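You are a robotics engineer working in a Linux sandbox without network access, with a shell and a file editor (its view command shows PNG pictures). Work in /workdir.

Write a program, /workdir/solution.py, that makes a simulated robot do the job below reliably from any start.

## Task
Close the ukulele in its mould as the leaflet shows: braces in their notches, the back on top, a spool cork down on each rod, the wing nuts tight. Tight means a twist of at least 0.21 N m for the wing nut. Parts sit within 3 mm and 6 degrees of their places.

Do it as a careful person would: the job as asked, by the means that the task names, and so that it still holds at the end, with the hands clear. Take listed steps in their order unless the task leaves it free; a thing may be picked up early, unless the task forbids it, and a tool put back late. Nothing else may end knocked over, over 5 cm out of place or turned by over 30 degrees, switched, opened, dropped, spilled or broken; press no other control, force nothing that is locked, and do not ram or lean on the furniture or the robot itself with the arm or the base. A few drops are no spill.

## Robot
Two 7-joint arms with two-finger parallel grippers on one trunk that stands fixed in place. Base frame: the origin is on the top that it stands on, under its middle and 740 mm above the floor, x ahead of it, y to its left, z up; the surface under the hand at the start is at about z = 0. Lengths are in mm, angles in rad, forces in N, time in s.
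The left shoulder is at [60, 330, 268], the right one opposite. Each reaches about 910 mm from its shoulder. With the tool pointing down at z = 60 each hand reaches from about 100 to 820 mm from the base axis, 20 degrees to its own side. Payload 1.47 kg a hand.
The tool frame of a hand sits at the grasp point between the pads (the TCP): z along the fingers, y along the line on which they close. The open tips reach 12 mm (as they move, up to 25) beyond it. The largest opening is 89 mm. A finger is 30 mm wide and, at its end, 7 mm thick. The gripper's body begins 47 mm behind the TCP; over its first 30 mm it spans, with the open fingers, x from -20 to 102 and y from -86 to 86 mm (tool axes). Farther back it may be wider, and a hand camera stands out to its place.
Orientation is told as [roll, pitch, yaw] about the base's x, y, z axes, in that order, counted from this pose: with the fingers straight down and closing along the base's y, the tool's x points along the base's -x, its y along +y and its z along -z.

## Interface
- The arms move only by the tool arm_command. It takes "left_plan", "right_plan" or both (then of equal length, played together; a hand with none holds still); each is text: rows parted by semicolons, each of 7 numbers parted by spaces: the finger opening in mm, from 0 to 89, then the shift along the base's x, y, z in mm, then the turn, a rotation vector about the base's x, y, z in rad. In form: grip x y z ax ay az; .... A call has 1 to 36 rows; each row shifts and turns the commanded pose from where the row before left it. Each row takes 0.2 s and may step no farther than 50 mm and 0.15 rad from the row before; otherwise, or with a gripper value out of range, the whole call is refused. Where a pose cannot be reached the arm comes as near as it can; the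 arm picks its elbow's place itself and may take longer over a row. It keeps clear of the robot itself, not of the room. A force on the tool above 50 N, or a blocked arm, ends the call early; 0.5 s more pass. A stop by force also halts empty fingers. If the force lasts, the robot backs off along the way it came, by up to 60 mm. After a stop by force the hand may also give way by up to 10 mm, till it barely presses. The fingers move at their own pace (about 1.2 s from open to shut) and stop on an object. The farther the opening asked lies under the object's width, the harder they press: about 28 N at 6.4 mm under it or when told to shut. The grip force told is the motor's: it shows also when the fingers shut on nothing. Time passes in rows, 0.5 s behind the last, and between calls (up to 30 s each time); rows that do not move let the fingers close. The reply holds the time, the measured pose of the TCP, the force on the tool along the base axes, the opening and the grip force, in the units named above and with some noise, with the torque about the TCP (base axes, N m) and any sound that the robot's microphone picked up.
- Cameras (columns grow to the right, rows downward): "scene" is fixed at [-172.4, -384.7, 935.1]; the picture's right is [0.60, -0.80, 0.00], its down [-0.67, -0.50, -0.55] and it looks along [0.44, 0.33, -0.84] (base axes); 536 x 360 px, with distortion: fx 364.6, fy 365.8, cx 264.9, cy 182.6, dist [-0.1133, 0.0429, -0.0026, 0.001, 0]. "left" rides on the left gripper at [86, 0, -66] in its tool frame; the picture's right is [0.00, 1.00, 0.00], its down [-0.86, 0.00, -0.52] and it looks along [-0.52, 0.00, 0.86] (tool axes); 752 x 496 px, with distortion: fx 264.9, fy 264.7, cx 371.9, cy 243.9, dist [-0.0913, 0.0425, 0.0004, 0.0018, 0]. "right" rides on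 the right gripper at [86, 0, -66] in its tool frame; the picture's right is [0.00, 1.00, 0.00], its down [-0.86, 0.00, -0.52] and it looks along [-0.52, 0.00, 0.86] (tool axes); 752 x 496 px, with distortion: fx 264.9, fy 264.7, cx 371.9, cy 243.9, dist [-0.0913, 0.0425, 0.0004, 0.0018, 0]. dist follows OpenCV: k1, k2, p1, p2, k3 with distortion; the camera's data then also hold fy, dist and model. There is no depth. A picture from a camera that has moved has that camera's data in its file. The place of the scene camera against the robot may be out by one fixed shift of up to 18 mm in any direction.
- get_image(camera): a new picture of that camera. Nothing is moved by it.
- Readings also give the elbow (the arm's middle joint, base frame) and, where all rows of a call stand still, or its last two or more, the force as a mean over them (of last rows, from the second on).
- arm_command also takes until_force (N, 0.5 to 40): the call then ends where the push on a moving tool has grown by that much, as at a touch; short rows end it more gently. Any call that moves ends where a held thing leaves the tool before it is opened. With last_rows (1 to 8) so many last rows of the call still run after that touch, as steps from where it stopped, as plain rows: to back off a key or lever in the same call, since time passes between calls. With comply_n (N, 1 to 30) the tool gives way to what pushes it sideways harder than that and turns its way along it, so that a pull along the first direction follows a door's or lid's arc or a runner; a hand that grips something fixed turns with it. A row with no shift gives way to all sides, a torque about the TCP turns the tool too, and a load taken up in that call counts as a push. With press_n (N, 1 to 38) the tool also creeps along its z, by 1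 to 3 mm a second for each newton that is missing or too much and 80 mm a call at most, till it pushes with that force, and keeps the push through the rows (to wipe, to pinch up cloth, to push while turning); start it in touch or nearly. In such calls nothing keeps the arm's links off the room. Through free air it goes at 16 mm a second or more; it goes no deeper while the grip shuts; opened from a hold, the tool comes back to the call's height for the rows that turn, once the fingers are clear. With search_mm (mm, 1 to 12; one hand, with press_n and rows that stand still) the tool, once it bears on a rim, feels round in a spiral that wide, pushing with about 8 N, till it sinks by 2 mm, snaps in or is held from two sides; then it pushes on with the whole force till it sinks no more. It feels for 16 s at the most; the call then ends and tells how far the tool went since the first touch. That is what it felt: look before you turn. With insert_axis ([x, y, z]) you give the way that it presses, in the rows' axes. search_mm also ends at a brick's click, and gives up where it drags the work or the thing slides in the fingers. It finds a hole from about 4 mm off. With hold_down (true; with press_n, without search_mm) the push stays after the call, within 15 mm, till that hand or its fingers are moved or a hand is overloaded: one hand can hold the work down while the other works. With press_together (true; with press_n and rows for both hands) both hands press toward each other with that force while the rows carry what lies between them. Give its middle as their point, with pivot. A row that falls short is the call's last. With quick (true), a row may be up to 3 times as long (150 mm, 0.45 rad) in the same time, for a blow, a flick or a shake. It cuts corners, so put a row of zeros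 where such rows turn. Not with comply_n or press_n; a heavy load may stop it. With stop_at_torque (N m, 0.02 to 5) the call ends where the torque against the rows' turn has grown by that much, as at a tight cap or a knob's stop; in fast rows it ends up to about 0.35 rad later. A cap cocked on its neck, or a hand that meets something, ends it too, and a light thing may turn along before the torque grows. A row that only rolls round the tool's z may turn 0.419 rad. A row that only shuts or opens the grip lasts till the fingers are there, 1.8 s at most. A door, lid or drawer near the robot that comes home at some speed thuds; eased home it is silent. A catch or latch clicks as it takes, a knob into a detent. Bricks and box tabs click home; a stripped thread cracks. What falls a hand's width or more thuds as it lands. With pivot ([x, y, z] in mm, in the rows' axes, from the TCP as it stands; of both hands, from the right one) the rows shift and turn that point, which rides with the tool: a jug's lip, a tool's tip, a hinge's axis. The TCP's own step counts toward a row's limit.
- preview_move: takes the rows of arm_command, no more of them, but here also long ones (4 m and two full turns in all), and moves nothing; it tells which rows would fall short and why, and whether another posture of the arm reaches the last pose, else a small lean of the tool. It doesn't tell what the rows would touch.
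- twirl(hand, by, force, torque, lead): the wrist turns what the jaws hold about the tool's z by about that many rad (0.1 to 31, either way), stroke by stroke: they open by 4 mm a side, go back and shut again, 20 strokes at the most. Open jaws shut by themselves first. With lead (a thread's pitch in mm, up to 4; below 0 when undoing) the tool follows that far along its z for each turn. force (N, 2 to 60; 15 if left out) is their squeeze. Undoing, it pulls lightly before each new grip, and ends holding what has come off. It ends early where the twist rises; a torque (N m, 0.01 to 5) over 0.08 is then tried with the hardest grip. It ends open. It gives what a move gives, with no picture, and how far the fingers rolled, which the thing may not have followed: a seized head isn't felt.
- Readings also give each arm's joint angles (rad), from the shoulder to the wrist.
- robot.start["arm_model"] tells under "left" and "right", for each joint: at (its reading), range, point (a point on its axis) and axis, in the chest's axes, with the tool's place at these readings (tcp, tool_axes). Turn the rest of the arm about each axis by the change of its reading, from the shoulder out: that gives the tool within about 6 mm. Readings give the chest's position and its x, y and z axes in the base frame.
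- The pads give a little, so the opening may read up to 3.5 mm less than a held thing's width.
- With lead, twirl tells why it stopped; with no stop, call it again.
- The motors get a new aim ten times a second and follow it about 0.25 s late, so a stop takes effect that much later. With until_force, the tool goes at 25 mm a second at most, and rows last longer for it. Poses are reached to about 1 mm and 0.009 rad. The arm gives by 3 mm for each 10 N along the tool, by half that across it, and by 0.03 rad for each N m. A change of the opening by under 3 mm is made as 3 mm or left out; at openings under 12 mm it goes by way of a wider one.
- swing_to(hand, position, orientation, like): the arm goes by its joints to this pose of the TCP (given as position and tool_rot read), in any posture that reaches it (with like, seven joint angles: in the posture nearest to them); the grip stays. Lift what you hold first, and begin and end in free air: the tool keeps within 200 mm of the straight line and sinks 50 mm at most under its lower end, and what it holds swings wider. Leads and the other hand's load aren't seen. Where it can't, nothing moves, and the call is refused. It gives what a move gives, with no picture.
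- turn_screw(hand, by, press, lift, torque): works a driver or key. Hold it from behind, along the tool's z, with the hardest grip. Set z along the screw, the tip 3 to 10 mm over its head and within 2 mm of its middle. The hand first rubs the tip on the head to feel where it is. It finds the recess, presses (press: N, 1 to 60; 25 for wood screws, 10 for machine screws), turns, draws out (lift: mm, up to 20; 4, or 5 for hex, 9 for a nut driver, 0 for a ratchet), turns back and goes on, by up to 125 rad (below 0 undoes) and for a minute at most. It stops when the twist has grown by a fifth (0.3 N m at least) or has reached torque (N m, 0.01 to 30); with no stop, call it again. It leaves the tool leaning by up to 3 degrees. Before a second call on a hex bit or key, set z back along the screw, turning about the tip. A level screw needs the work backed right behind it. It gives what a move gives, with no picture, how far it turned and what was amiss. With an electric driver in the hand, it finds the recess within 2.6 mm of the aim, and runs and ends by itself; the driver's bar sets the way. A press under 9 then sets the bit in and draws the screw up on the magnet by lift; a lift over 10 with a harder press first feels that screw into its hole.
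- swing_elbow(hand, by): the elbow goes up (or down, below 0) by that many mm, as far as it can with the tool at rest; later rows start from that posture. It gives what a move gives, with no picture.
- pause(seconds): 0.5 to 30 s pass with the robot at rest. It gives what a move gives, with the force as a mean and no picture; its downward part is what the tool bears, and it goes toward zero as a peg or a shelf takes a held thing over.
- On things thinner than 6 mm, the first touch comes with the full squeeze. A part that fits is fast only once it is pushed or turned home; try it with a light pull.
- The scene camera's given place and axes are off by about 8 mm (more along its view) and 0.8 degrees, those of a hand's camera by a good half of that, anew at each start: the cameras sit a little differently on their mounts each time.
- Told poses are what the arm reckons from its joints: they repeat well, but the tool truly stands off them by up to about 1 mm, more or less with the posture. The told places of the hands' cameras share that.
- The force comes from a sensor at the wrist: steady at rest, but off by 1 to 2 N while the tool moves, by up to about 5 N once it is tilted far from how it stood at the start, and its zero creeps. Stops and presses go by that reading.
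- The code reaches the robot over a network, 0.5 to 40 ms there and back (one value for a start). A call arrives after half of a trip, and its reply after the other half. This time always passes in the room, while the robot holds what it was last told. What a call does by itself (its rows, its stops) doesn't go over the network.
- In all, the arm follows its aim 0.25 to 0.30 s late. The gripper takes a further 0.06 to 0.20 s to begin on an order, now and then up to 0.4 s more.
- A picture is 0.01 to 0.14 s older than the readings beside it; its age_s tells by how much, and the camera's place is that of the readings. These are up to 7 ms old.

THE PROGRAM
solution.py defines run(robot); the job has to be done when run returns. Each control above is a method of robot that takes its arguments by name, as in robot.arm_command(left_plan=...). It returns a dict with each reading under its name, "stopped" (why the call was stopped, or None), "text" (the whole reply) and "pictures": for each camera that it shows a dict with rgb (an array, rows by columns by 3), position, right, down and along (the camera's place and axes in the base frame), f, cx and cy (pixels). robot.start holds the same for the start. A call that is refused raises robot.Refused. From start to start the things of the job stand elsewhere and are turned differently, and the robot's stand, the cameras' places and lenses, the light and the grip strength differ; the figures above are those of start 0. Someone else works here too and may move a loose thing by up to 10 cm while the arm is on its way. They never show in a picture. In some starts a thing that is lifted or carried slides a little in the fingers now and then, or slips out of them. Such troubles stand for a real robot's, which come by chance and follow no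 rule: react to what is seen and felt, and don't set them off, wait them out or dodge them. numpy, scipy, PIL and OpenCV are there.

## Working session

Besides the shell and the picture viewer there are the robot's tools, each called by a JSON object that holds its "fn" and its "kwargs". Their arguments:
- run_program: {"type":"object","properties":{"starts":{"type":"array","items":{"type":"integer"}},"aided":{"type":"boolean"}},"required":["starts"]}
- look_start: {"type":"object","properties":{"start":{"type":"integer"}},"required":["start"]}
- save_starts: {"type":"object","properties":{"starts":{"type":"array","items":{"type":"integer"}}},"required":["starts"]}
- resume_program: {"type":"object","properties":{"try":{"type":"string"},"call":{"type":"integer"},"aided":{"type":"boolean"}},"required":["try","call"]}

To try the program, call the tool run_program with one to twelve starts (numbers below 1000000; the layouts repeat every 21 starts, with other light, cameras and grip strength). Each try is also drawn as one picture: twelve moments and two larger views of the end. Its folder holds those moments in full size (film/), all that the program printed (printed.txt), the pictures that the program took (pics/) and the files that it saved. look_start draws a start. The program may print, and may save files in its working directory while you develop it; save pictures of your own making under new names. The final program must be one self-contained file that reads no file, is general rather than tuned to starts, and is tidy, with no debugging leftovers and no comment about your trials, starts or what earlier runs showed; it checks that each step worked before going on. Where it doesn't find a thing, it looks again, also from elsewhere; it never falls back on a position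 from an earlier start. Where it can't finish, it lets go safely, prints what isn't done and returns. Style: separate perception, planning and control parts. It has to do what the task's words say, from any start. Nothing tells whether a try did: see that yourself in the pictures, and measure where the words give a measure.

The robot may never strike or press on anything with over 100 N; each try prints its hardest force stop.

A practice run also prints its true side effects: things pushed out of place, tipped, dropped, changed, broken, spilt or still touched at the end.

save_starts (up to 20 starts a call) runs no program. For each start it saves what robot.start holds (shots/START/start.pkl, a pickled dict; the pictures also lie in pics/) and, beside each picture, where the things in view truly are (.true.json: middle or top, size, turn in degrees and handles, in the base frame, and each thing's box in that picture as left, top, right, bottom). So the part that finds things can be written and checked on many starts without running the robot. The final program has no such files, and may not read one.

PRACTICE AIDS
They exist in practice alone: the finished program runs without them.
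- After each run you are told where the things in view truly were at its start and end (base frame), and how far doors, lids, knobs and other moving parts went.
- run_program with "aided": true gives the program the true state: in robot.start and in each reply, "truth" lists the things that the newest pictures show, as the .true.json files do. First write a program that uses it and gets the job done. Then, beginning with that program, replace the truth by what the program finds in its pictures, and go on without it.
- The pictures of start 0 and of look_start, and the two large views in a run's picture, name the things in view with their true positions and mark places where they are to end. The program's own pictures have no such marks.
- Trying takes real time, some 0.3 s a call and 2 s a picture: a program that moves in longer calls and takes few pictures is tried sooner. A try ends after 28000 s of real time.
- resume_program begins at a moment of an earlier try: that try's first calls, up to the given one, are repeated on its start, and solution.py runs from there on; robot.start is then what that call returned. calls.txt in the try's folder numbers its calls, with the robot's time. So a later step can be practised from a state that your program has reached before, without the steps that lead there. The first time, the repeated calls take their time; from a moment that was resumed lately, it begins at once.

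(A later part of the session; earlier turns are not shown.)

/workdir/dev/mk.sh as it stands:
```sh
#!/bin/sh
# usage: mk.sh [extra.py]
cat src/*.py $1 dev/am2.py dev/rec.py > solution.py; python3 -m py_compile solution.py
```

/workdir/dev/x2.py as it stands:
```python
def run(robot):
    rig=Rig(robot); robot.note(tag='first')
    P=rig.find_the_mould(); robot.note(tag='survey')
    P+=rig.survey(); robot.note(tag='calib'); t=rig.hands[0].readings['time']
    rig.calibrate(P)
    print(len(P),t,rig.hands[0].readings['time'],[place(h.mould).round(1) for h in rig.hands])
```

{"fn": "run_program", "kwargs": {"starts": [22,23,24,25,26,27,28,29,30,31,32,33], "aided": true}}

```text
start 22: the program ran to its end; ended at 101 s after 50 calls; force stops 0; side effects: none; picture: runs/010_start22/film.png
truly, at the start (base frame, mm): middle brace middle [110.0, 109.0, 7.0], turned 23.0 degrees; short brace middle [163.0, 69.0, 7.0], turned 1.0 degrees; long brace middle [240.0, 24.0, 9.0], turned 179.0 degrees; ukulele back middle [405.0, 278.0, 13.0], turned 171.0 degrees; clamp spool middle [49.0, -186.0, 9.0], turned 135.0 degrees; clamp spool middle [206.0, -261.0, 9.0], turned -95.0 degrees; clamp spool middle [541.0, -328.0, 9.0], turned -19.0 degrees; clamp spool middle [365.0, -160.0, 9.0], turned 11.0 degrees; wing nut middle [298.0, -254.0, 7.0], turned -57.0 degrees; wing nut middle [443.0, -133.0, 7.0], turned 117.0 degrees; wing nut middle [403.0, -229.0, 7.0], turned -162.0 degrees; wing nut middle [285.0, -138.0, 7.0], turned 132.0 degrees; wing nut middle [458.0, -208.0, 7.0], turned -123.0 degrees; rectifier valve middle [418.0, -339.0, 57.0], turned -90.0 degrees; power valve middle [333.0, -339.0, 49.0], turned -90.0 degrees; small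 valve middle [418.0, -393.0, 43.0], turned -90.0 degrees
truly, at the end (base frame, mm): middle brace middle [110.0, 109.0, 7.0], turned 23.0 degrees; short brace middle [163.0, 69.0, 7.0], turned 1.0 degrees; long brace middle [240.0, 24.0, 9.0], turned 179.0 degrees; ukulele back middle [405.0, 278.0, 13.0], turned 171.0 degrees; clamp spool middle [206.0, -261.0, 9.0], turned -95.0 degrees; clamp spool middle [541.0, -328.0, 9.0], turned -19.0 degrees; clamp spool middle [127.0, -244.0, 9.0], turned -2.0 degrees; clamp spool middle [365.0, -160.0, 9.0], turned 11.0 degrees; wing nut middle [298.0, -254.0, 7.0], turned -57.0 degrees; wing nut middle [443.0, -133.0, 7.0], turned 117.0 degrees; wing nut middle [403.0, -229.0, 7.0], turned -162.0 degrees; wing nut middle [285.0, -138.0, 7.0], turned 132.0 degrees; wing nut middle [458.0, -208.0, 7.0], turned -123.0 degrees; brace rest middle [216.0, 63.0, 4.0], turned -86.0 degrees; ukulele leaflet middle [601.0, -64.0, 133.0], turned -88.0 degrees; power valve middle [248.0, -339.0, 49.0], turned -90.0 degrees
22 63.5 101.4 [array([357.8,  41.4,   0. ]), array([359.1,  41.3,   0. ])]
real s 208 cpu 9

start 23: the program ran to its end; ended at 109 s after 55 calls; force stops 0; side effects: none; picture: runs/010_start23/film.png
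truly, at the start (base frame, mm): middle brace middle [188.0, -74.0, 11.0], turned -33.0 degrees; short brace middle [176.0, 96.0, 11.0], turned 105.0 degrees; long brace middle [114.0, -179.0, 7.0], turned -174.0 degrees; ukulele back middle [360.0, 287.0, 13.0], turned -173.0 degrees; clamp spool middle [334.0, -184.0, 9.0], turned -26.0 degrees; clamp spool middle [409.0, -138.0, 9.0], turned 44.0 degrees; clamp spool middle [427.0, -234.0, 9.0], turned 164.0 degrees; clamp spool middle [643.0, -312.0, 9.0], turned 168.0 degrees; clamp spool middle [504.0, -235.0, 9.0], turned 106.0 degrees; wing nut middle [571.0, -325.0, 7.0], turned -25.0 degrees; wing nut middle [485.0, -38.0, 7.0], turned 118.0 degrees; wing nut middle [264.0, -194.0, 7.0], turned 142.0 degrees; wing nut middle [322.0, -127.0, 7.0], turned -23.0 degrees; wing nut middle [354.0, -254.0, 7.0], turned 71.0 degrees; ukulele leaflet middle [617.0, 40.0, 133.0], turned -90.0 degrees; brace rest middle [176.0, 43.0, 4.0], turned -89.0 degrees
truly, at the end (base frame, mm): middle brace middle [188.0, -74.0, 11.0], turned -33.0 degrees; short brace middle [176.0, 96.0, 11.0], turned 105.0 degrees; long brace middle [114.0, -179.0, 7.0], turned -174.0 degrees; ukulele back middle [360.0, 287.0, 13.0], turned -173.0 degrees; clamp spool middle [334.0, -184.0, 9.0], turned -26.0 degrees; clamp spool middle [409.0, -138.0, 9.0], turned 44.0 degrees; clamp spool middle [427.0, -234.0, 9.0], turned 164.0 degrees; clamp spool middle [643.0, -312.0, 9.0], turned 168.0 degrees; clamp spool middle [504.0, -235.0, 9.0], turned 106.0 degrees; wing nut middle [571.0, -325.0, 7.0], turned -25.0 degrees; wing nut middle [485.0, -38.0, 7.0], turned 118.0 degrees; wing nut middle [264.0, -194.0, 7.0], turned 142.0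 degrees; wing nut middle [322.0, -127.0, 7.0], turned -23.0 degrees; wing nut middle [354.0, -254.0, 7.0], turned 71.0 degrees; brace rest middle [176.0, 43.0, 4.0], turned -89.0 degrees; ukulele leaflet middle [617.0, 40.0, 133.0], turned -90.0 degrees
22 68.0 109.2 [array([357.2,  39. ,   0. ]), array([357.4,  40.1,   0. ])]
real s 233 cpu 10

start 24: the program ran to its end; ended at 100 s after 52 calls; force stops 0; side effects: none; picture: runs/010_start24/film.png
truly, at the start (base frame, mm): middle brace middle [109.0, 124.0, 7.0], turned 125.0 degrees; short brace middle [151.0, 206.0, 9.0], turned -104.0 degrees; long brace middle [115.0, -115.0, 9.0], turned 99.0 degrees; ukulele back middle [360.0, 320.0, 13.0], turned 176.0 degrees; clamp spool middle [529.0, -336.0, 9.0], turned -87.0 degrees; clamp spool middle [288.0, -193.0, 9.0], turned -7.0 degrees; clamp spool middle [424.0, -142.0, 9.0], turned -178.0 degrees; clamp spool middle [187.0, -260.0, 9.0], turned -52.0 degrees; clamp spool middle [605.0, -262.0, 9.0], turned -107.0 degrees; wing nut middle [476.0, -161.0, 7.0], turned -110.0 degrees; wing nut middle [271.0, -128.0, 7.0], turned 158.0 degrees; wing nut middle [347.0, -229.0, 7.0], turned -103.0 degrees; wing nut middle [507.0, -210.0, 7.0], turned -166.0 degrees; wing nut middle [459.0, -271.0, 7.0], turned -69.0 degrees; rectifier valve middle [418.0, -339.0, 57.0], turned -90.0 degrees; power valve middle [333.0, -339.0, 49.0], turned -90.0 degrees
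truly, at the end (base frame, mm): middle brace middle [109.0, 124.0, 7.0], turned 125.0 degrees; short brace middle [151.0, 206.0, 9.0], turned -104.0 degrees; long brace middle [115.0, -115.0, 9.0], turned 99.0 degrees; ukulele back middle [360.0, 320.0, 13.0], turned 176.0 degrees; clamp spool middle [529.0, -336.0, 9.0], turned -87.0 degrees; clamp spool middle [288.0, -193.0, 9.0], turned -7.0 degrees; clamp spool middle [424.0, -142.0, 9.0], turned -178.0 degrees; clamp spool middle [187.0, -260.0, 9.0], turned -52.0 degrees; clamp spool middle [605.0, -262.0, 9.0], turned -107.0 degrees; wing nut middle [476.0, -161.0, 7.0], turned -110.0 degrees; wing nut middle [271.0, -128.0, 7.0], turned 158.0 degrees; wing nut middle [347.0, -229.0, 7.0], turned -103.0 degrees; wing nut middle [507.0, -210.0, 7.0], turned -166.0 degrees; wing nut middle [459.0, -271.0, 7.0], turned -69.0 degrees; brace rest middle [195.0, 64.0, 4.0], turned -90.0 degrees; ukulele leaflet middle [617.0, 40.0, 133.0], turned -90.0 degrees
22 59.9 100.5 [array([357.9,  40.1,   0. ]), array([357.1,  40.1,   0. ])]
real s 198 cpu 10

start 25: the program ran to its end; ended at 95 s after 48 calls; force stops 0; side effects: none; picture: runs/010_start25/film.png
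truly, at the start (base frame, mm): middle brace middle [78.0, 85.0, 7.0], turned 161.0 degrees; short brace middle [311.0, -119.0, 7.0], turned -20.0 degrees; long brace middle [198.0, 25.0, 11.0], turned 0.0 degrees; ukulele back middle [352.0, 425.0, 13.0], turned -179.0 degrees; clamp spool middle [371.0, -67.0, 9.0], turned 26.0 degrees; clamp spool middle [145.0, 233.0, 9.0], turned 105.0 degrees; clamp spool middle [584.0, -138.0, 9.0], turned -149.0 degrees; clamp spool middle [449.0, -51.0, 9.0], turned -160.0 degrees; clamp spool middle [390.0, -161.0, 9.0], turned 101.0 degrees; wing nut middle [195.0, -149.0, 7.0], turned -42.0 degrees; wing nut middle [275.0, -33.0, 7.0], turned 123.0 degrees; wing nut middle [118.0, -237.0, 7.0], turned -60.0 degrees; wing nut middle [447.0, -136.0, 7.0], turned 99.0 degrees; wing nut middle [506.0, -112.0, 7.0], turned 153.0 degrees; rectifier valve middle [418.0, -239.0, 57.0], turned -90.0 degrees; power valve middle [333.0, -239.0, 49.0], turned -90.0 degrees
truly, at the end (base frame, mm): middle brace middle [78.0, 85.0, 7.0], turned 161.0 degrees; short brace middle [311.0, -119.0, 7.0], turned -20.0 degrees; long brace middle [198.0, 25.0, 11.0], turned 0.0 degrees; ukulele back middle [352.0, 425.0, 13.0], turned -179.0 degrees; clamp spool middle [371.0, -67.0, 9.0], turned 26.0 degrees; clamp spool middle [145.0, 233.0, 9.0], turned 105.0 degrees; clamp spool middle [584.0, -138.0, 9.0], turned -149.0 degrees; clamp spool middle [449.0, -51.0, 9.0], turned -160.0 degrees; clamp spool middle [390.0, -161.0, 9.0], turned 101.0 degrees; wing nut middle [195.0, -149.0, 7.0], turned -42.0 degrees; wing nut middle [275.0, -33.0, 7.0], turned 123.0 degrees; wing nut middle [118.0, -237.0, 7.0], turned -60.0 degrees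; wing nut middle [447.0, -136.0, 7.0], turned 99.0 degrees; wing nut middle [506.0, -112.0, 7.0], turned 153.0 degrees; brace rest middle [198.0, 148.0, 4.0], turned -90.0 degrees; ukulele leaflet middle [617.0, 140.0, 133.0], turned -90.0 degrees
22 57.0 95.0 [array([357.7, 140.3,   0. ]), array([356.7, 141.2,   0. ])]
real s 181 cpu 9

start 26: the program ran to its end; ended at 110 s after 56 calls; force stops 0; side effects: none; picture: runs/010_start26/film.png
truly, at the start (base frame, mm): middle brace middle [309.0, 162.0, 7.0], turned 85.0 degrees; short brace middle [201.0, 652.0, 7.0], turned -5.0 degrees; long brace middle [118.0, 531.0, 7.0], turned 165.0 degrees; ukulele back middle [378.0, 608.0, 13.0], turned 180.0 degrees; clamp spool middle [515.0, 82.0, 9.0], turned 98.0 degrees; clamp spool middle [45.0, 177.0, 9.0], turned -151.0 degrees; clamp spool middle [485.0, 155.0, 9.0], turned -93.0 degrees; clamp spool middle [398.0, 30.0, 9.0], turned 35.0 degrees; clamp spool middle [582.0, -44.0, 9.0], turned 144.0 degrees; wing nut middle [219.0, 63.0, 7.0], turned 27.0 degrees; wing nut middle [433.0, 112.0, 7.0], turned 52.0 degrees; wing nut middle [488.0, 255.0, 7.0], turned 36.0 degrees; rectifier valve middle [418.0, -39.0, 57.0], turned -90.0 degrees; power valve middle [333.0, -39.0, 49.0], turned -90.0 degrees; power valve middle [248.0, -39.0, 49.0], turned -90.0 degrees; small valve middle [418.0, -93.0, 43.0], turned -90.0 degrees
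truly, at the end (base frame, mm): middle brace middle [309.0, 162.0, 7.0], turned 85.0 degrees; short brace middle [201.0, 652.0, 7.0], turned -5.0 degrees; long brace middle [118.0, 531.0, 7.0], turned 165.0 degrees; ukulele back middle [378.0, 608.0, 13.0], turned 180.0 degrees; clamp spool middle [515.0, 82.0, 9.0], turned 98.0 degrees; clamp spool middle [45.0, 177.0, 9.0], turned -151.0 degrees; clamp spool middle [485.0, 155.0, 9.0], turned -93.0 degrees; clamp spool middle [398.0, 30.0, 9.0], turned 35.0 degrees; clamp spool middle [582.0, -44.0, 9.0], turned 144.0 degrees; wing nut middle [219.0, 63.0, 7.0], turned 27.0 degrees; wing nut middle [81.0, 99.0, 7.0], turned -128.0 degrees; wing nut middle [433.0, 112.0, 7.0], turned 52.0 degrees; wing nut middle [123.0, 46.0, 7.0], turned 123.0 degrees; wing nut middle [488.0, 255.0, 7.0], turned 36.0 degrees; brace rest middle [198.0, 348.0, 4.0], turned -90.0 degrees; ukulele leaflet middle [617.0, 340.0, 133.0], turned -90.0 degrees
22 68.2 109.7 [array([358. , 340.2,   0. ]), array([356.4, 339.9,   0. ])]
real s 221 cpu 11

start 27: the program ran to its end; ended at 100 s after 50 calls; force stops 0; side effects: none; picture: runs/010_start27/film.png
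truly, at the start (base frame, mm): middle brace middle [260.0, -182.0, 7.0], turned 154.0 degrees; short brace middle [194.0, 328.0, 7.0], turned 11.0 degrees; long brace middle [196.0, 55.0, 11.0], turned -38.0 degrees; ukulele back middle [375.0, 310.0, 13.0], turned -179.0 degrees; clamp spool middle [408.0, -244.0, 9.0], turned -60.0 degrees; clamp spool middle [417.0, -166.0, 9.0], turned 73.0 degrees; clamp spool middle [556.0, -313.0, 9.0], turned -19.0 degrees; wing nut middle [548.0, -236.0, 7.0], turned 80.0 degrees; wing nut middle [169.0, -326.0, 7.0], turned -98.0 degrees; wing nut middle [491.0, 122.0, 7.0], turned -154.0 degrees; wing nut middle [242.0, -270.0, 7.0], turned 45.0 degrees; wing nut middle [199.0, -198.0, 7.0], turned -86.0 degrees; power valve middle [333.0, -339.0, 49.0], turned -90.0 degrees; rectifier valve middle [418.0, -339.0, 57.0], turned -90.0 degrees; power valve middle [248.0, -339.0, 49.0], turned -90.0 degrees; small valve middle [333.0, -393.0, 43.0], turned -90.0 degrees
truly, at the end (base frame, mm): middle brace middle [260.0, -182.0, 7.0], turned 154.0 degrees; short brace middle [194.0, 328.0, 7.0], turned 11.0 degrees; long brace middle [196.0, 55.0, 11.0], turned -38.0 degrees; ukulele back middle [375.0, 310.0, 13.0], turned -179.0 degrees; clamp spool middle [83.0, 22.0, 9.0], turned 89.0 degrees; clamp spool middle [83.0, -206.0, 9.0], turned -112.0 degrees; clamp spool middle [408.0, -244.0, 9.0], turned -60.0 degrees; clamp spool middle [417.0, -166.0, 9.0], turned 73.0 degrees; clamp spool middle [556.0, -313.0, 9.0], turned -19.0 degrees; wing nut middle [548.0, -236.0, 7.0], turned 80.0 degrees; wing nut middle [169.0, -326.0, 7.0], turned -98.0 degrees; wing nut middle [491.0, 122.0, 7.0], turned -154.0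 degrees; wing nut middle [242.0, -270.0, 7.0], turned 45.0 degrees; wing nut middle [199.0, -198.0, 7.0], turned -86.0 degrees; brace rest middle [198.0, 48.0, 4.0], turned -90.0 degrees; ukulele leaflet middle [617.0, 40.0, 133.0], turned -90.0 degrees
22 61.7 99.7 [array([357.8,  38.9,   0. ]), array([357.4,  39.9,   0. ])]
real s 193 cpu 10

start 28: the program ran to its end; ended at 97 s after 48 calls; force stops 0; side effects: none; picture: runs/010_start28/film.png
truly, at the start (base frame, mm): middle brace middle [200.0, 161.0, 11.0], turned -48.0 degrees; short brace middle [426.0, 213.0, 7.0], turned -88.0 degrees; long brace middle [176.0, -257.0, 7.0], turned -6.0 degrees; ukulele back middle [373.0, 316.0, 13.0], turned -179.0 degrees; clamp spool middle [118.0, -219.0, 9.0], turned -148.0 degrees; clamp spool middle [515.0, -331.0, 9.0], turned 22.0 degrees; clamp spool middle [402.0, -134.0, 9.0], turned 101.0 degrees; clamp spool middle [424.0, -250.0, 9.0], turned 13.0 degrees; clamp spool middle [267.0, -245.0, 9.0], turned 118.0 degrees; wing nut middle [481.0, -184.0, 7.0], turned 25.0 degrees; wing nut middle [102.0, -6.0, 7.0], turned -109.0 degrees; wing nut middle [490.0, 60.0, 7.0], turned -164.0 degrees; wing nut middle [338.0, -185.0, 7.0], turned -145.0 degrees; wing nut middle [567.0, -269.0, 7.0], turned -61.0 degrees; rectifier valve middle [418.0, -339.0, 57.0], turned -90.0 degrees; power valve middle [333.0, -339.0, 49.0], turned -90.0 degrees
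truly, at the end (base frame, mm): middle brace middle [200.0, 161.0, 11.0], turned -48.0 degrees; short brace middle [426.0, 213.0, 7.0], turned -88.0 degrees; long brace middle [176.0, -257.0, 7.0], turned -6.0 degrees; ukulele back middle [373.0, 316.0, 13.0], turned -179.0 degrees; clamp spool middle [118.0, -219.0, 9.0], turned -148.0 degrees; clamp spool middle [515.0, -331.0, 9.0], turned 22.0 degrees; clamp spool middle [402.0, -134.0, 9.0], turned 101.0 degrees; clamp spool middle [424.0, -250.0, 9.0], turned 13.0 degrees; clamp spool middle [267.0, -245.0, 9.0], turned 118.0 degrees; wing nut middle [481.0, -184.0, 7.0], turned 25.0 degrees; wing nut middle [102.0, -6.0, 7.0], turned -109.0 degrees; wing nut middle [490.0, 60.0, 7.0], turned -164.0 degrees; wing nut middle [338.0, -185.0, 7.0], turned -145.0 degrees; brace rest middle [213.0, 75.0, 4.0], turned -88.0 degrees; ukulele leaflet middle [619.0, 24.0, 133.0], turned -89.0 degrees; power valve middle [248.0, -339.0, 49.0], turned -90.0 degrees
22 59.0 96.6 [array([357.9,  40.9,   0. ]), array([357.3,  40.8,   0. ])]
real s 186 cpu 9

start 29: the program ran to its end; ended at 112 s after 55 calls; force stops 0; side effects: none; picture: runs/010_start29/film.png
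truly, at the start (base frame, mm): middle brace middle [225.0, -109.0, 9.0], turned 23.0 degrees; short brace middle [413.0, 250.0, 7.0], turned -90.0 degrees; long brace middle [81.0, -126.0, 7.0], turned 4.0 degrees; ukulele back middle [442.0, 358.0, 13.0], turned 177.0 degrees; clamp spool middle [99.0, -9.0, 9.0], turned -156.0 degrees; clamp spool middle [348.0, -207.0, 9.0], turned -178.0 degrees; clamp spool middle [337.0, -134.0, 9.0], turned -72.0 degrees; clamp spool middle [658.0, -307.0, 9.0], turned 28.0 degrees; wing nut middle [273.0, -248.0, 7.0], turned 2.0 degrees; wing nut middle [644.0, -216.0, 7.0], turned -59.0 degrees; wing nut middle [400.0, -262.0, 7.0], turned 98.0 degrees; wing nut middle [484.0, -145.0, 7.0], turned -10.0 degrees; rectifier valve middle [418.0, -339.0, 57.0], turned -90.0 degrees; power valve middle [333.0, -339.0, 49.0], turned -90.0 degrees; small valve middle [418.0, -393.0, 43.0], turned -90.0 degrees; small valve middle [333.0, -393.0, 43.0], turned -90.0 degrees
truly, at the end (base frame, mm): middle brace middle [225.0, -109.0, 9.0], turned 23.0 degrees; short brace middle [413.0, 250.0, 7.0], turned -90.0 degrees; long brace middle [81.0, -126.0, 7.0], turned 4.0 degrees; ukulele back middle [442.0, 358.0, 13.0], turned 177.0 degrees; clamp spool middle [178.0, -309.0, 9.0], turned -106.0 degrees; clamp spool middle [99.0, -9.0, 9.0], turned -156.0 degrees; clamp spool middle [348.0, -207.0, 9.0], turned -178.0 degrees; clamp spool middle [337.0, -134.0, 9.0], turned -72.0 degrees; clamp spool middle [658.0, -307.0, 9.0], turned 28.0 degrees; wing nut middle [273.0, -248.0, 7.0], turned 2.0 degrees; wing nut middle [88.0, 83.0, 7.0], turned 125.0 degrees; wing nut middle [644.0, -216.0, 7.0], turned -59.0 degrees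; wing nut middle [400.0, -262.0, 7.0], turned 98.0 degrees; wing nut middle [484.0, -145.0, 7.0], turned -10.0 degrees; brace rest middle [195.0, 27.0, 4.0], turned -91.0 degrees; ukulele leaflet middle [616.0, 38.0, 133.0], turned -90.0 degrees
22 69.8 111.7 [array([357.6,  39. ,   0. ]), array([358.1,  39.8,   0. ])]
real s 229 cpu 10

start 30: the program ran to its end; ended at 100 s after 50 calls; force stops 0; side effects: none; picture: runs/010_start30/film.png
truly, at the start (base frame, mm): middle brace middle [126.0, 130.0, 7.0], turned 16.0 degrees; short brace middle [66.0, 154.0, 7.0], turned 12.0 degrees; long brace middle [53.0, -199.0, 7.0], turned 160.0 degrees; ukulele back middle [355.0, 332.0, 13.0], turned 179.0 degrees; clamp spool middle [88.0, -58.0, 9.0], turned 133.0 degrees; clamp spool middle [508.0, -331.0, 9.0], turned 119.0 degrees; clamp spool middle [366.0, -246.0, 9.0], turned 1.0 degrees; clamp spool middle [658.0, -232.0, 9.0], turned 156.0 degrees; clamp spool middle [549.0, -217.0, 9.0], turned -175.0 degrees; wing nut middle [221.0, -275.0, 7.0], turned -109.0 degrees; wing nut middle [226.0, -211.0, 7.0], turned -177.0 degrees; wing nut middle [267.0, -128.0, 7.0], turned 42.0 degrees; wing nut middle [132.0, -162.0, 7.0], turned 97.0 degrees; wing nut middle [467.0, -172.0, 7.0], turned -19.0 degrees; power valve middle [333.0, -339.0, 49.0], turned -90.0 degrees; rectifier valve middle [418.0, -339.0, 57.0], turned -90.0 degrees
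truly, at the end (base frame, mm): middle brace middle [126.0, 130.0, 7.0], turned 16.0 degrees; short brace middle [66.0, 154.0, 7.0], turned 12.0 degrees; long brace middle [53.0, -199.0, 7.0], turned 160.0 degrees; ukulele back middle [355.0, 332.0, 13.0], turned 179.0 degrees; clamp spool middle [88.0, -58.0, 9.0], turned 133.0 degrees; clamp spool middle [508.0, -331.0, 9.0], turned 119.0 degrees; clamp spool middle [366.0, -246.0, 9.0], turned 1.0 degrees; clamp spool middle [658.0, -232.0, 9.0], turned 156.0 degrees; clamp spool middle [549.0, -217.0, 9.0], turned -175.0 degrees; wing nut middle [221.0, -275.0, 7.0], turned -109.0 degrees; wing nut middle [226.0, -211.0, 7.0], turned -177.0 degrees; wing nut middle [267.0, -128.0, 7.0], turned 42.0 degrees; wing nut middle [132.0, -162.0, 7.0], turned 97.0 degrees; wing nut middle [467.0, -172.0, 7.0], turned -19.0 degrees; brace rest middle [198.0, 48.0, 4.0], turned -90.0 degrees; ukulele leaflet middle [611.0, 70.0, 133.0], turned -90.0 degrees
22 62.2 100.4 [array([357.7,  40.1,   0. ]), array([357.1,  40.4,   0. ])]
real s 213 cpu 10

start 31: the program ran to its end; ended at 95 s after 47 calls; force stops 0; side effects: none; picture: runs/010_start31/film.png
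truly, at the start (base frame, mm): middle brace middle [103.0, 186.0, 7.0], turned 138.0 degrees; short brace middle [182.0, 395.0, 7.0], turned -26.0 degrees; long brace middle [121.0, 53.0, 7.0], turned -154.0 degrees; ukulele back middle [375.0, 421.0, 13.0], turned 175.0 degrees; clamp spool middle [54.0, -159.0, 9.0], turned -42.0 degrees; clamp spool middle [65.0, -88.0, 9.0], turned 59.0 degrees; clamp spool middle [341.0, -115.0, 9.0], turned 157.0 degrees; clamp spool middle [427.0, -69.0, 9.0], turned -43.0 degrees; clamp spool middle [679.0, -132.0, 9.0], turned 132.0 degrees; wing nut middle [276.0, -108.0, 7.0], turned 43.0 degrees; wing nut middle [271.0, -62.0, 7.0], turned 1.0 degrees; wing nut middle [167.0, -147.0, 7.0], turned 46.0 degrees; wing nut middle [420.0, -146.0, 7.0], turned 167.0 degrees; wing nut middle [339.0, -33.0, 7.0], turned 130.0 degrees; rectifier valve middle [418.0, -239.0, 57.0], turned -90.0 degrees; power valve middle [333.0, -239.0, 49.0], turned -90.0 degrees
truly, at the end (base frame, mm): middle brace middle [103.0, 186.0, 7.0], turned 138.0 degrees; short brace middle [182.0, 395.0, 7.0], turned -26.0 degrees; long brace middle [121.0, 53.0, 7.0], turned -154.0 degrees; ukulele back middle [375.0, 421.0, 13.0], turned 175.0 degrees; clamp spool middle [54.0, -159.0, 9.0], turned -42.0 degrees; clamp spool middle [65.0, -88.0, 9.0], turned 59.0 degrees; clamp spool middle [341.0, -115.0, 9.0], turned 157.0 degrees; clamp spool middle [427.0, -69.0, 9.0], turned -43.0 degrees; wing nut middle [276.0, -108.0, 7.0], turned 43.0 degrees; wing nut middle [271.0, -62.0, 7.0], turned 1.0 degrees; wing nut middle [167.0, -147.0, 7.0], turned 46.0 degrees; wing nut middle [420.0, -146.0, 7.0], turned 167.0 degrees; wing nut middle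 [339.0, -33.0, 7.0], turned 130.0 degrees; brace rest middle [198.0, 148.0, 4.0], turned -90.0 degrees; ukulele leaflet middle [617.0, 140.0, 133.0], turned -90.0 degrees; power valve middle [248.0, -239.0, 49.0], turned -90.0 degrees
22 57.2 95.4 [array([358.1, 140.3,   0. ]), array([358.2, 139. ,   0. ])]
real s 197 cpu 9

start 32: the program ran to its end; ended at 103 s after 52 calls; force stops 0; side effects: none; picture: runs/010_start32/film.png
truly, at the start (base frame, mm): middle brace middle [175.0, 153.0, 11.0], turned 88.0 degrees; long brace middle [170.0, 11.0, 11.0], turned 0.0 degrees; ukulele back middle [365.0, 287.0, 13.0], turned 170.0 degrees; clamp spool middle [103.0, -226.0, 9.0], turned -43.0 degrees; clamp spool middle [229.0, -220.0, 9.0], turned 8.0 degrees; clamp spool middle [546.0, -224.0, 9.0], turned 9.0 degrees; clamp spool middle [294.0, -166.0, 9.0], turned 67.0 degrees; wing nut middle [570.0, -297.0, 7.0], turned 130.0 degrees; wing nut middle [442.0, -212.0, 7.0], turned 59.0 degrees; wing nut middle [399.0, -210.0, 7.0], turned -89.0 degrees; wing nut middle [189.0, -161.0, 7.0], turned -171.0 degrees; wing nut middle [354.0, -172.0, 7.0], turned 161.0 degrees; rectifier valve middle [418.0, -339.0, 57.0], turned -90.0 degrees; power valve middle [333.0, -339.0, 49.0], turned -90.0 degrees; power valve middle [248.0, -339.0, 49.0], turned -90.0 degrees; small valve middle [333.0, -393.0, 43.0], turned -90.0 degrees
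truly, at the end (base frame, mm): middle brace middle [175.0, 153.0, 11.0], turned 88.0 degrees; short brace middle [92.0, 164.0, 7.0], turned -6.0 degrees; long brace middle [170.0, 11.0, 11.0], turned 0.0 degrees; ukulele back middle [365.0, 287.0, 13.0], turned 170.0 degrees; clamp spool middle [103.0, -226.0, 9.0], turned -43.0 degrees; clamp spool middle [229.0, -220.0, 9.0], turned 8.0 degrees; clamp spool middle [92.0, -39.0, 9.0], turned -10.0 degrees; clamp spool middle [546.0, -224.0, 9.0], turned 9.0 degrees; clamp spool middle [294.0, -166.0, 9.0], turned 67.0 degrees; wing nut middle [442.0, -212.0, 7.0], turned 59.0 degrees; wing nut middle [399.0, -210.0, 7.0], turned -89.0 degrees; wing nut middle [189.0, -161.0, 7.0], turned -171.0 degrees; wing nut middle [354.0, -172.0, 7.0], turned 161.0 degrees; brace rest middle [171.0, 133.0, 4.0], turned -90.0 degrees; ukulele leaflet middle [618.0, 30.0, 133.0], turned -91.0 degrees; power valve middle [248.0, -339.0, 49.0], turned -90.0 degrees
22 60.7 102.5 [array([359.1,  39.8,   0. ]), array([358.2,  39.2,   0. ])]
real s 207 cpu 10

start 33: the program ran to its end; ended at 110 s after 58 calls; force stops 0; side effects: none; picture: runs/010_start33/film.png
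truly, at the start (base frame, mm): middle brace middle [105.0, 534.0, 7.0], turned -179.0 degrees; short brace middle [263.0, 508.0, 7.0], turned -96.0 degrees; long brace middle [139.0, 190.0, 7.0], turned 17.0 degrees; ukulele back middle [364.0, 621.0, 13.0], turned -179.0 degrees; clamp spool middle [368.0, 135.0, 9.0], turned -25.0 degrees; clamp spool middle [428.0, 45.0, 9.0], turned 112.0 degrees; clamp spool middle [292.0, 122.0, 9.0], turned 58.0 degrees; clamp spool middle [603.0, 25.0, 9.0], turned 121.0 degrees; clamp spool middle [362.0, 53.0, 9.0], turned -150.0 degrees; wing nut middle [77.0, 60.0, 7.0], turned 19.0 degrees; wing nut middle [224.0, 38.0, 7.0], turned 87.0 degrees; wing nut middle [70.0, 110.0, 7.0], turned -37.0 degrees; wing nut middle [233.0, 356.0, 7.0], turned 77.0 degrees; wing nut middle [476.0, 134.0, 7.0], turned -58.0 degrees; rectifier valve middle [418.0, -39.0, 57.0], turned -90.0 degrees; small valve middle [418.0, -93.0, 43.0], turned -90.0 degrees
truly, at the end (base frame, mm): middle brace middle [105.0, 534.0, 7.0], turned -179.0 degrees; short brace middle [263.0, 508.0, 7.0], turned -96.0 degrees; long brace middle [139.0, 190.0, 7.0], turned 17.0 degrees; ukulele back middle [364.0, 621.0, 13.0], turned -179.0 degrees; clamp spool middle [368.0, 135.0, 9.0], turned -25.0 degrees; clamp spool middle [428.0, 45.0, 9.0], turned 112.0 degrees; clamp spool middle [292.0, 122.0, 9.0], turned 58.0 degrees; clamp spool middle [603.0, 25.0, 9.0], turned 121.0 degrees; clamp spool middle [362.0, 53.0, 9.0], turned -150.0 degrees; wing nut middle [77.0, 60.0, 7.0], turned 19.0 degrees; wing nut middle [224.0, 38.0, 7.0], turned 87.0 degrees; wing nut middle [70.0, 110.0, 7.0], turned -37.0 degrees; wing nut middle [233.0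, 356.0, 7.0], turned 77.0 degrees; wing nut middle [476.0, 134.0, 7.0], turned -58.0 degrees; brace rest middle [198.0, 348.0, 4.0], turned -90.0 degrees; ukulele leaflet middle [618.0, 342.0, 133.0], turned -90.0 degrees
22 68.4 109.7 [array([357.8, 340.3,   0. ]), array([357.3, 340.2,   0. ])]
real s 218 cpu 11
```

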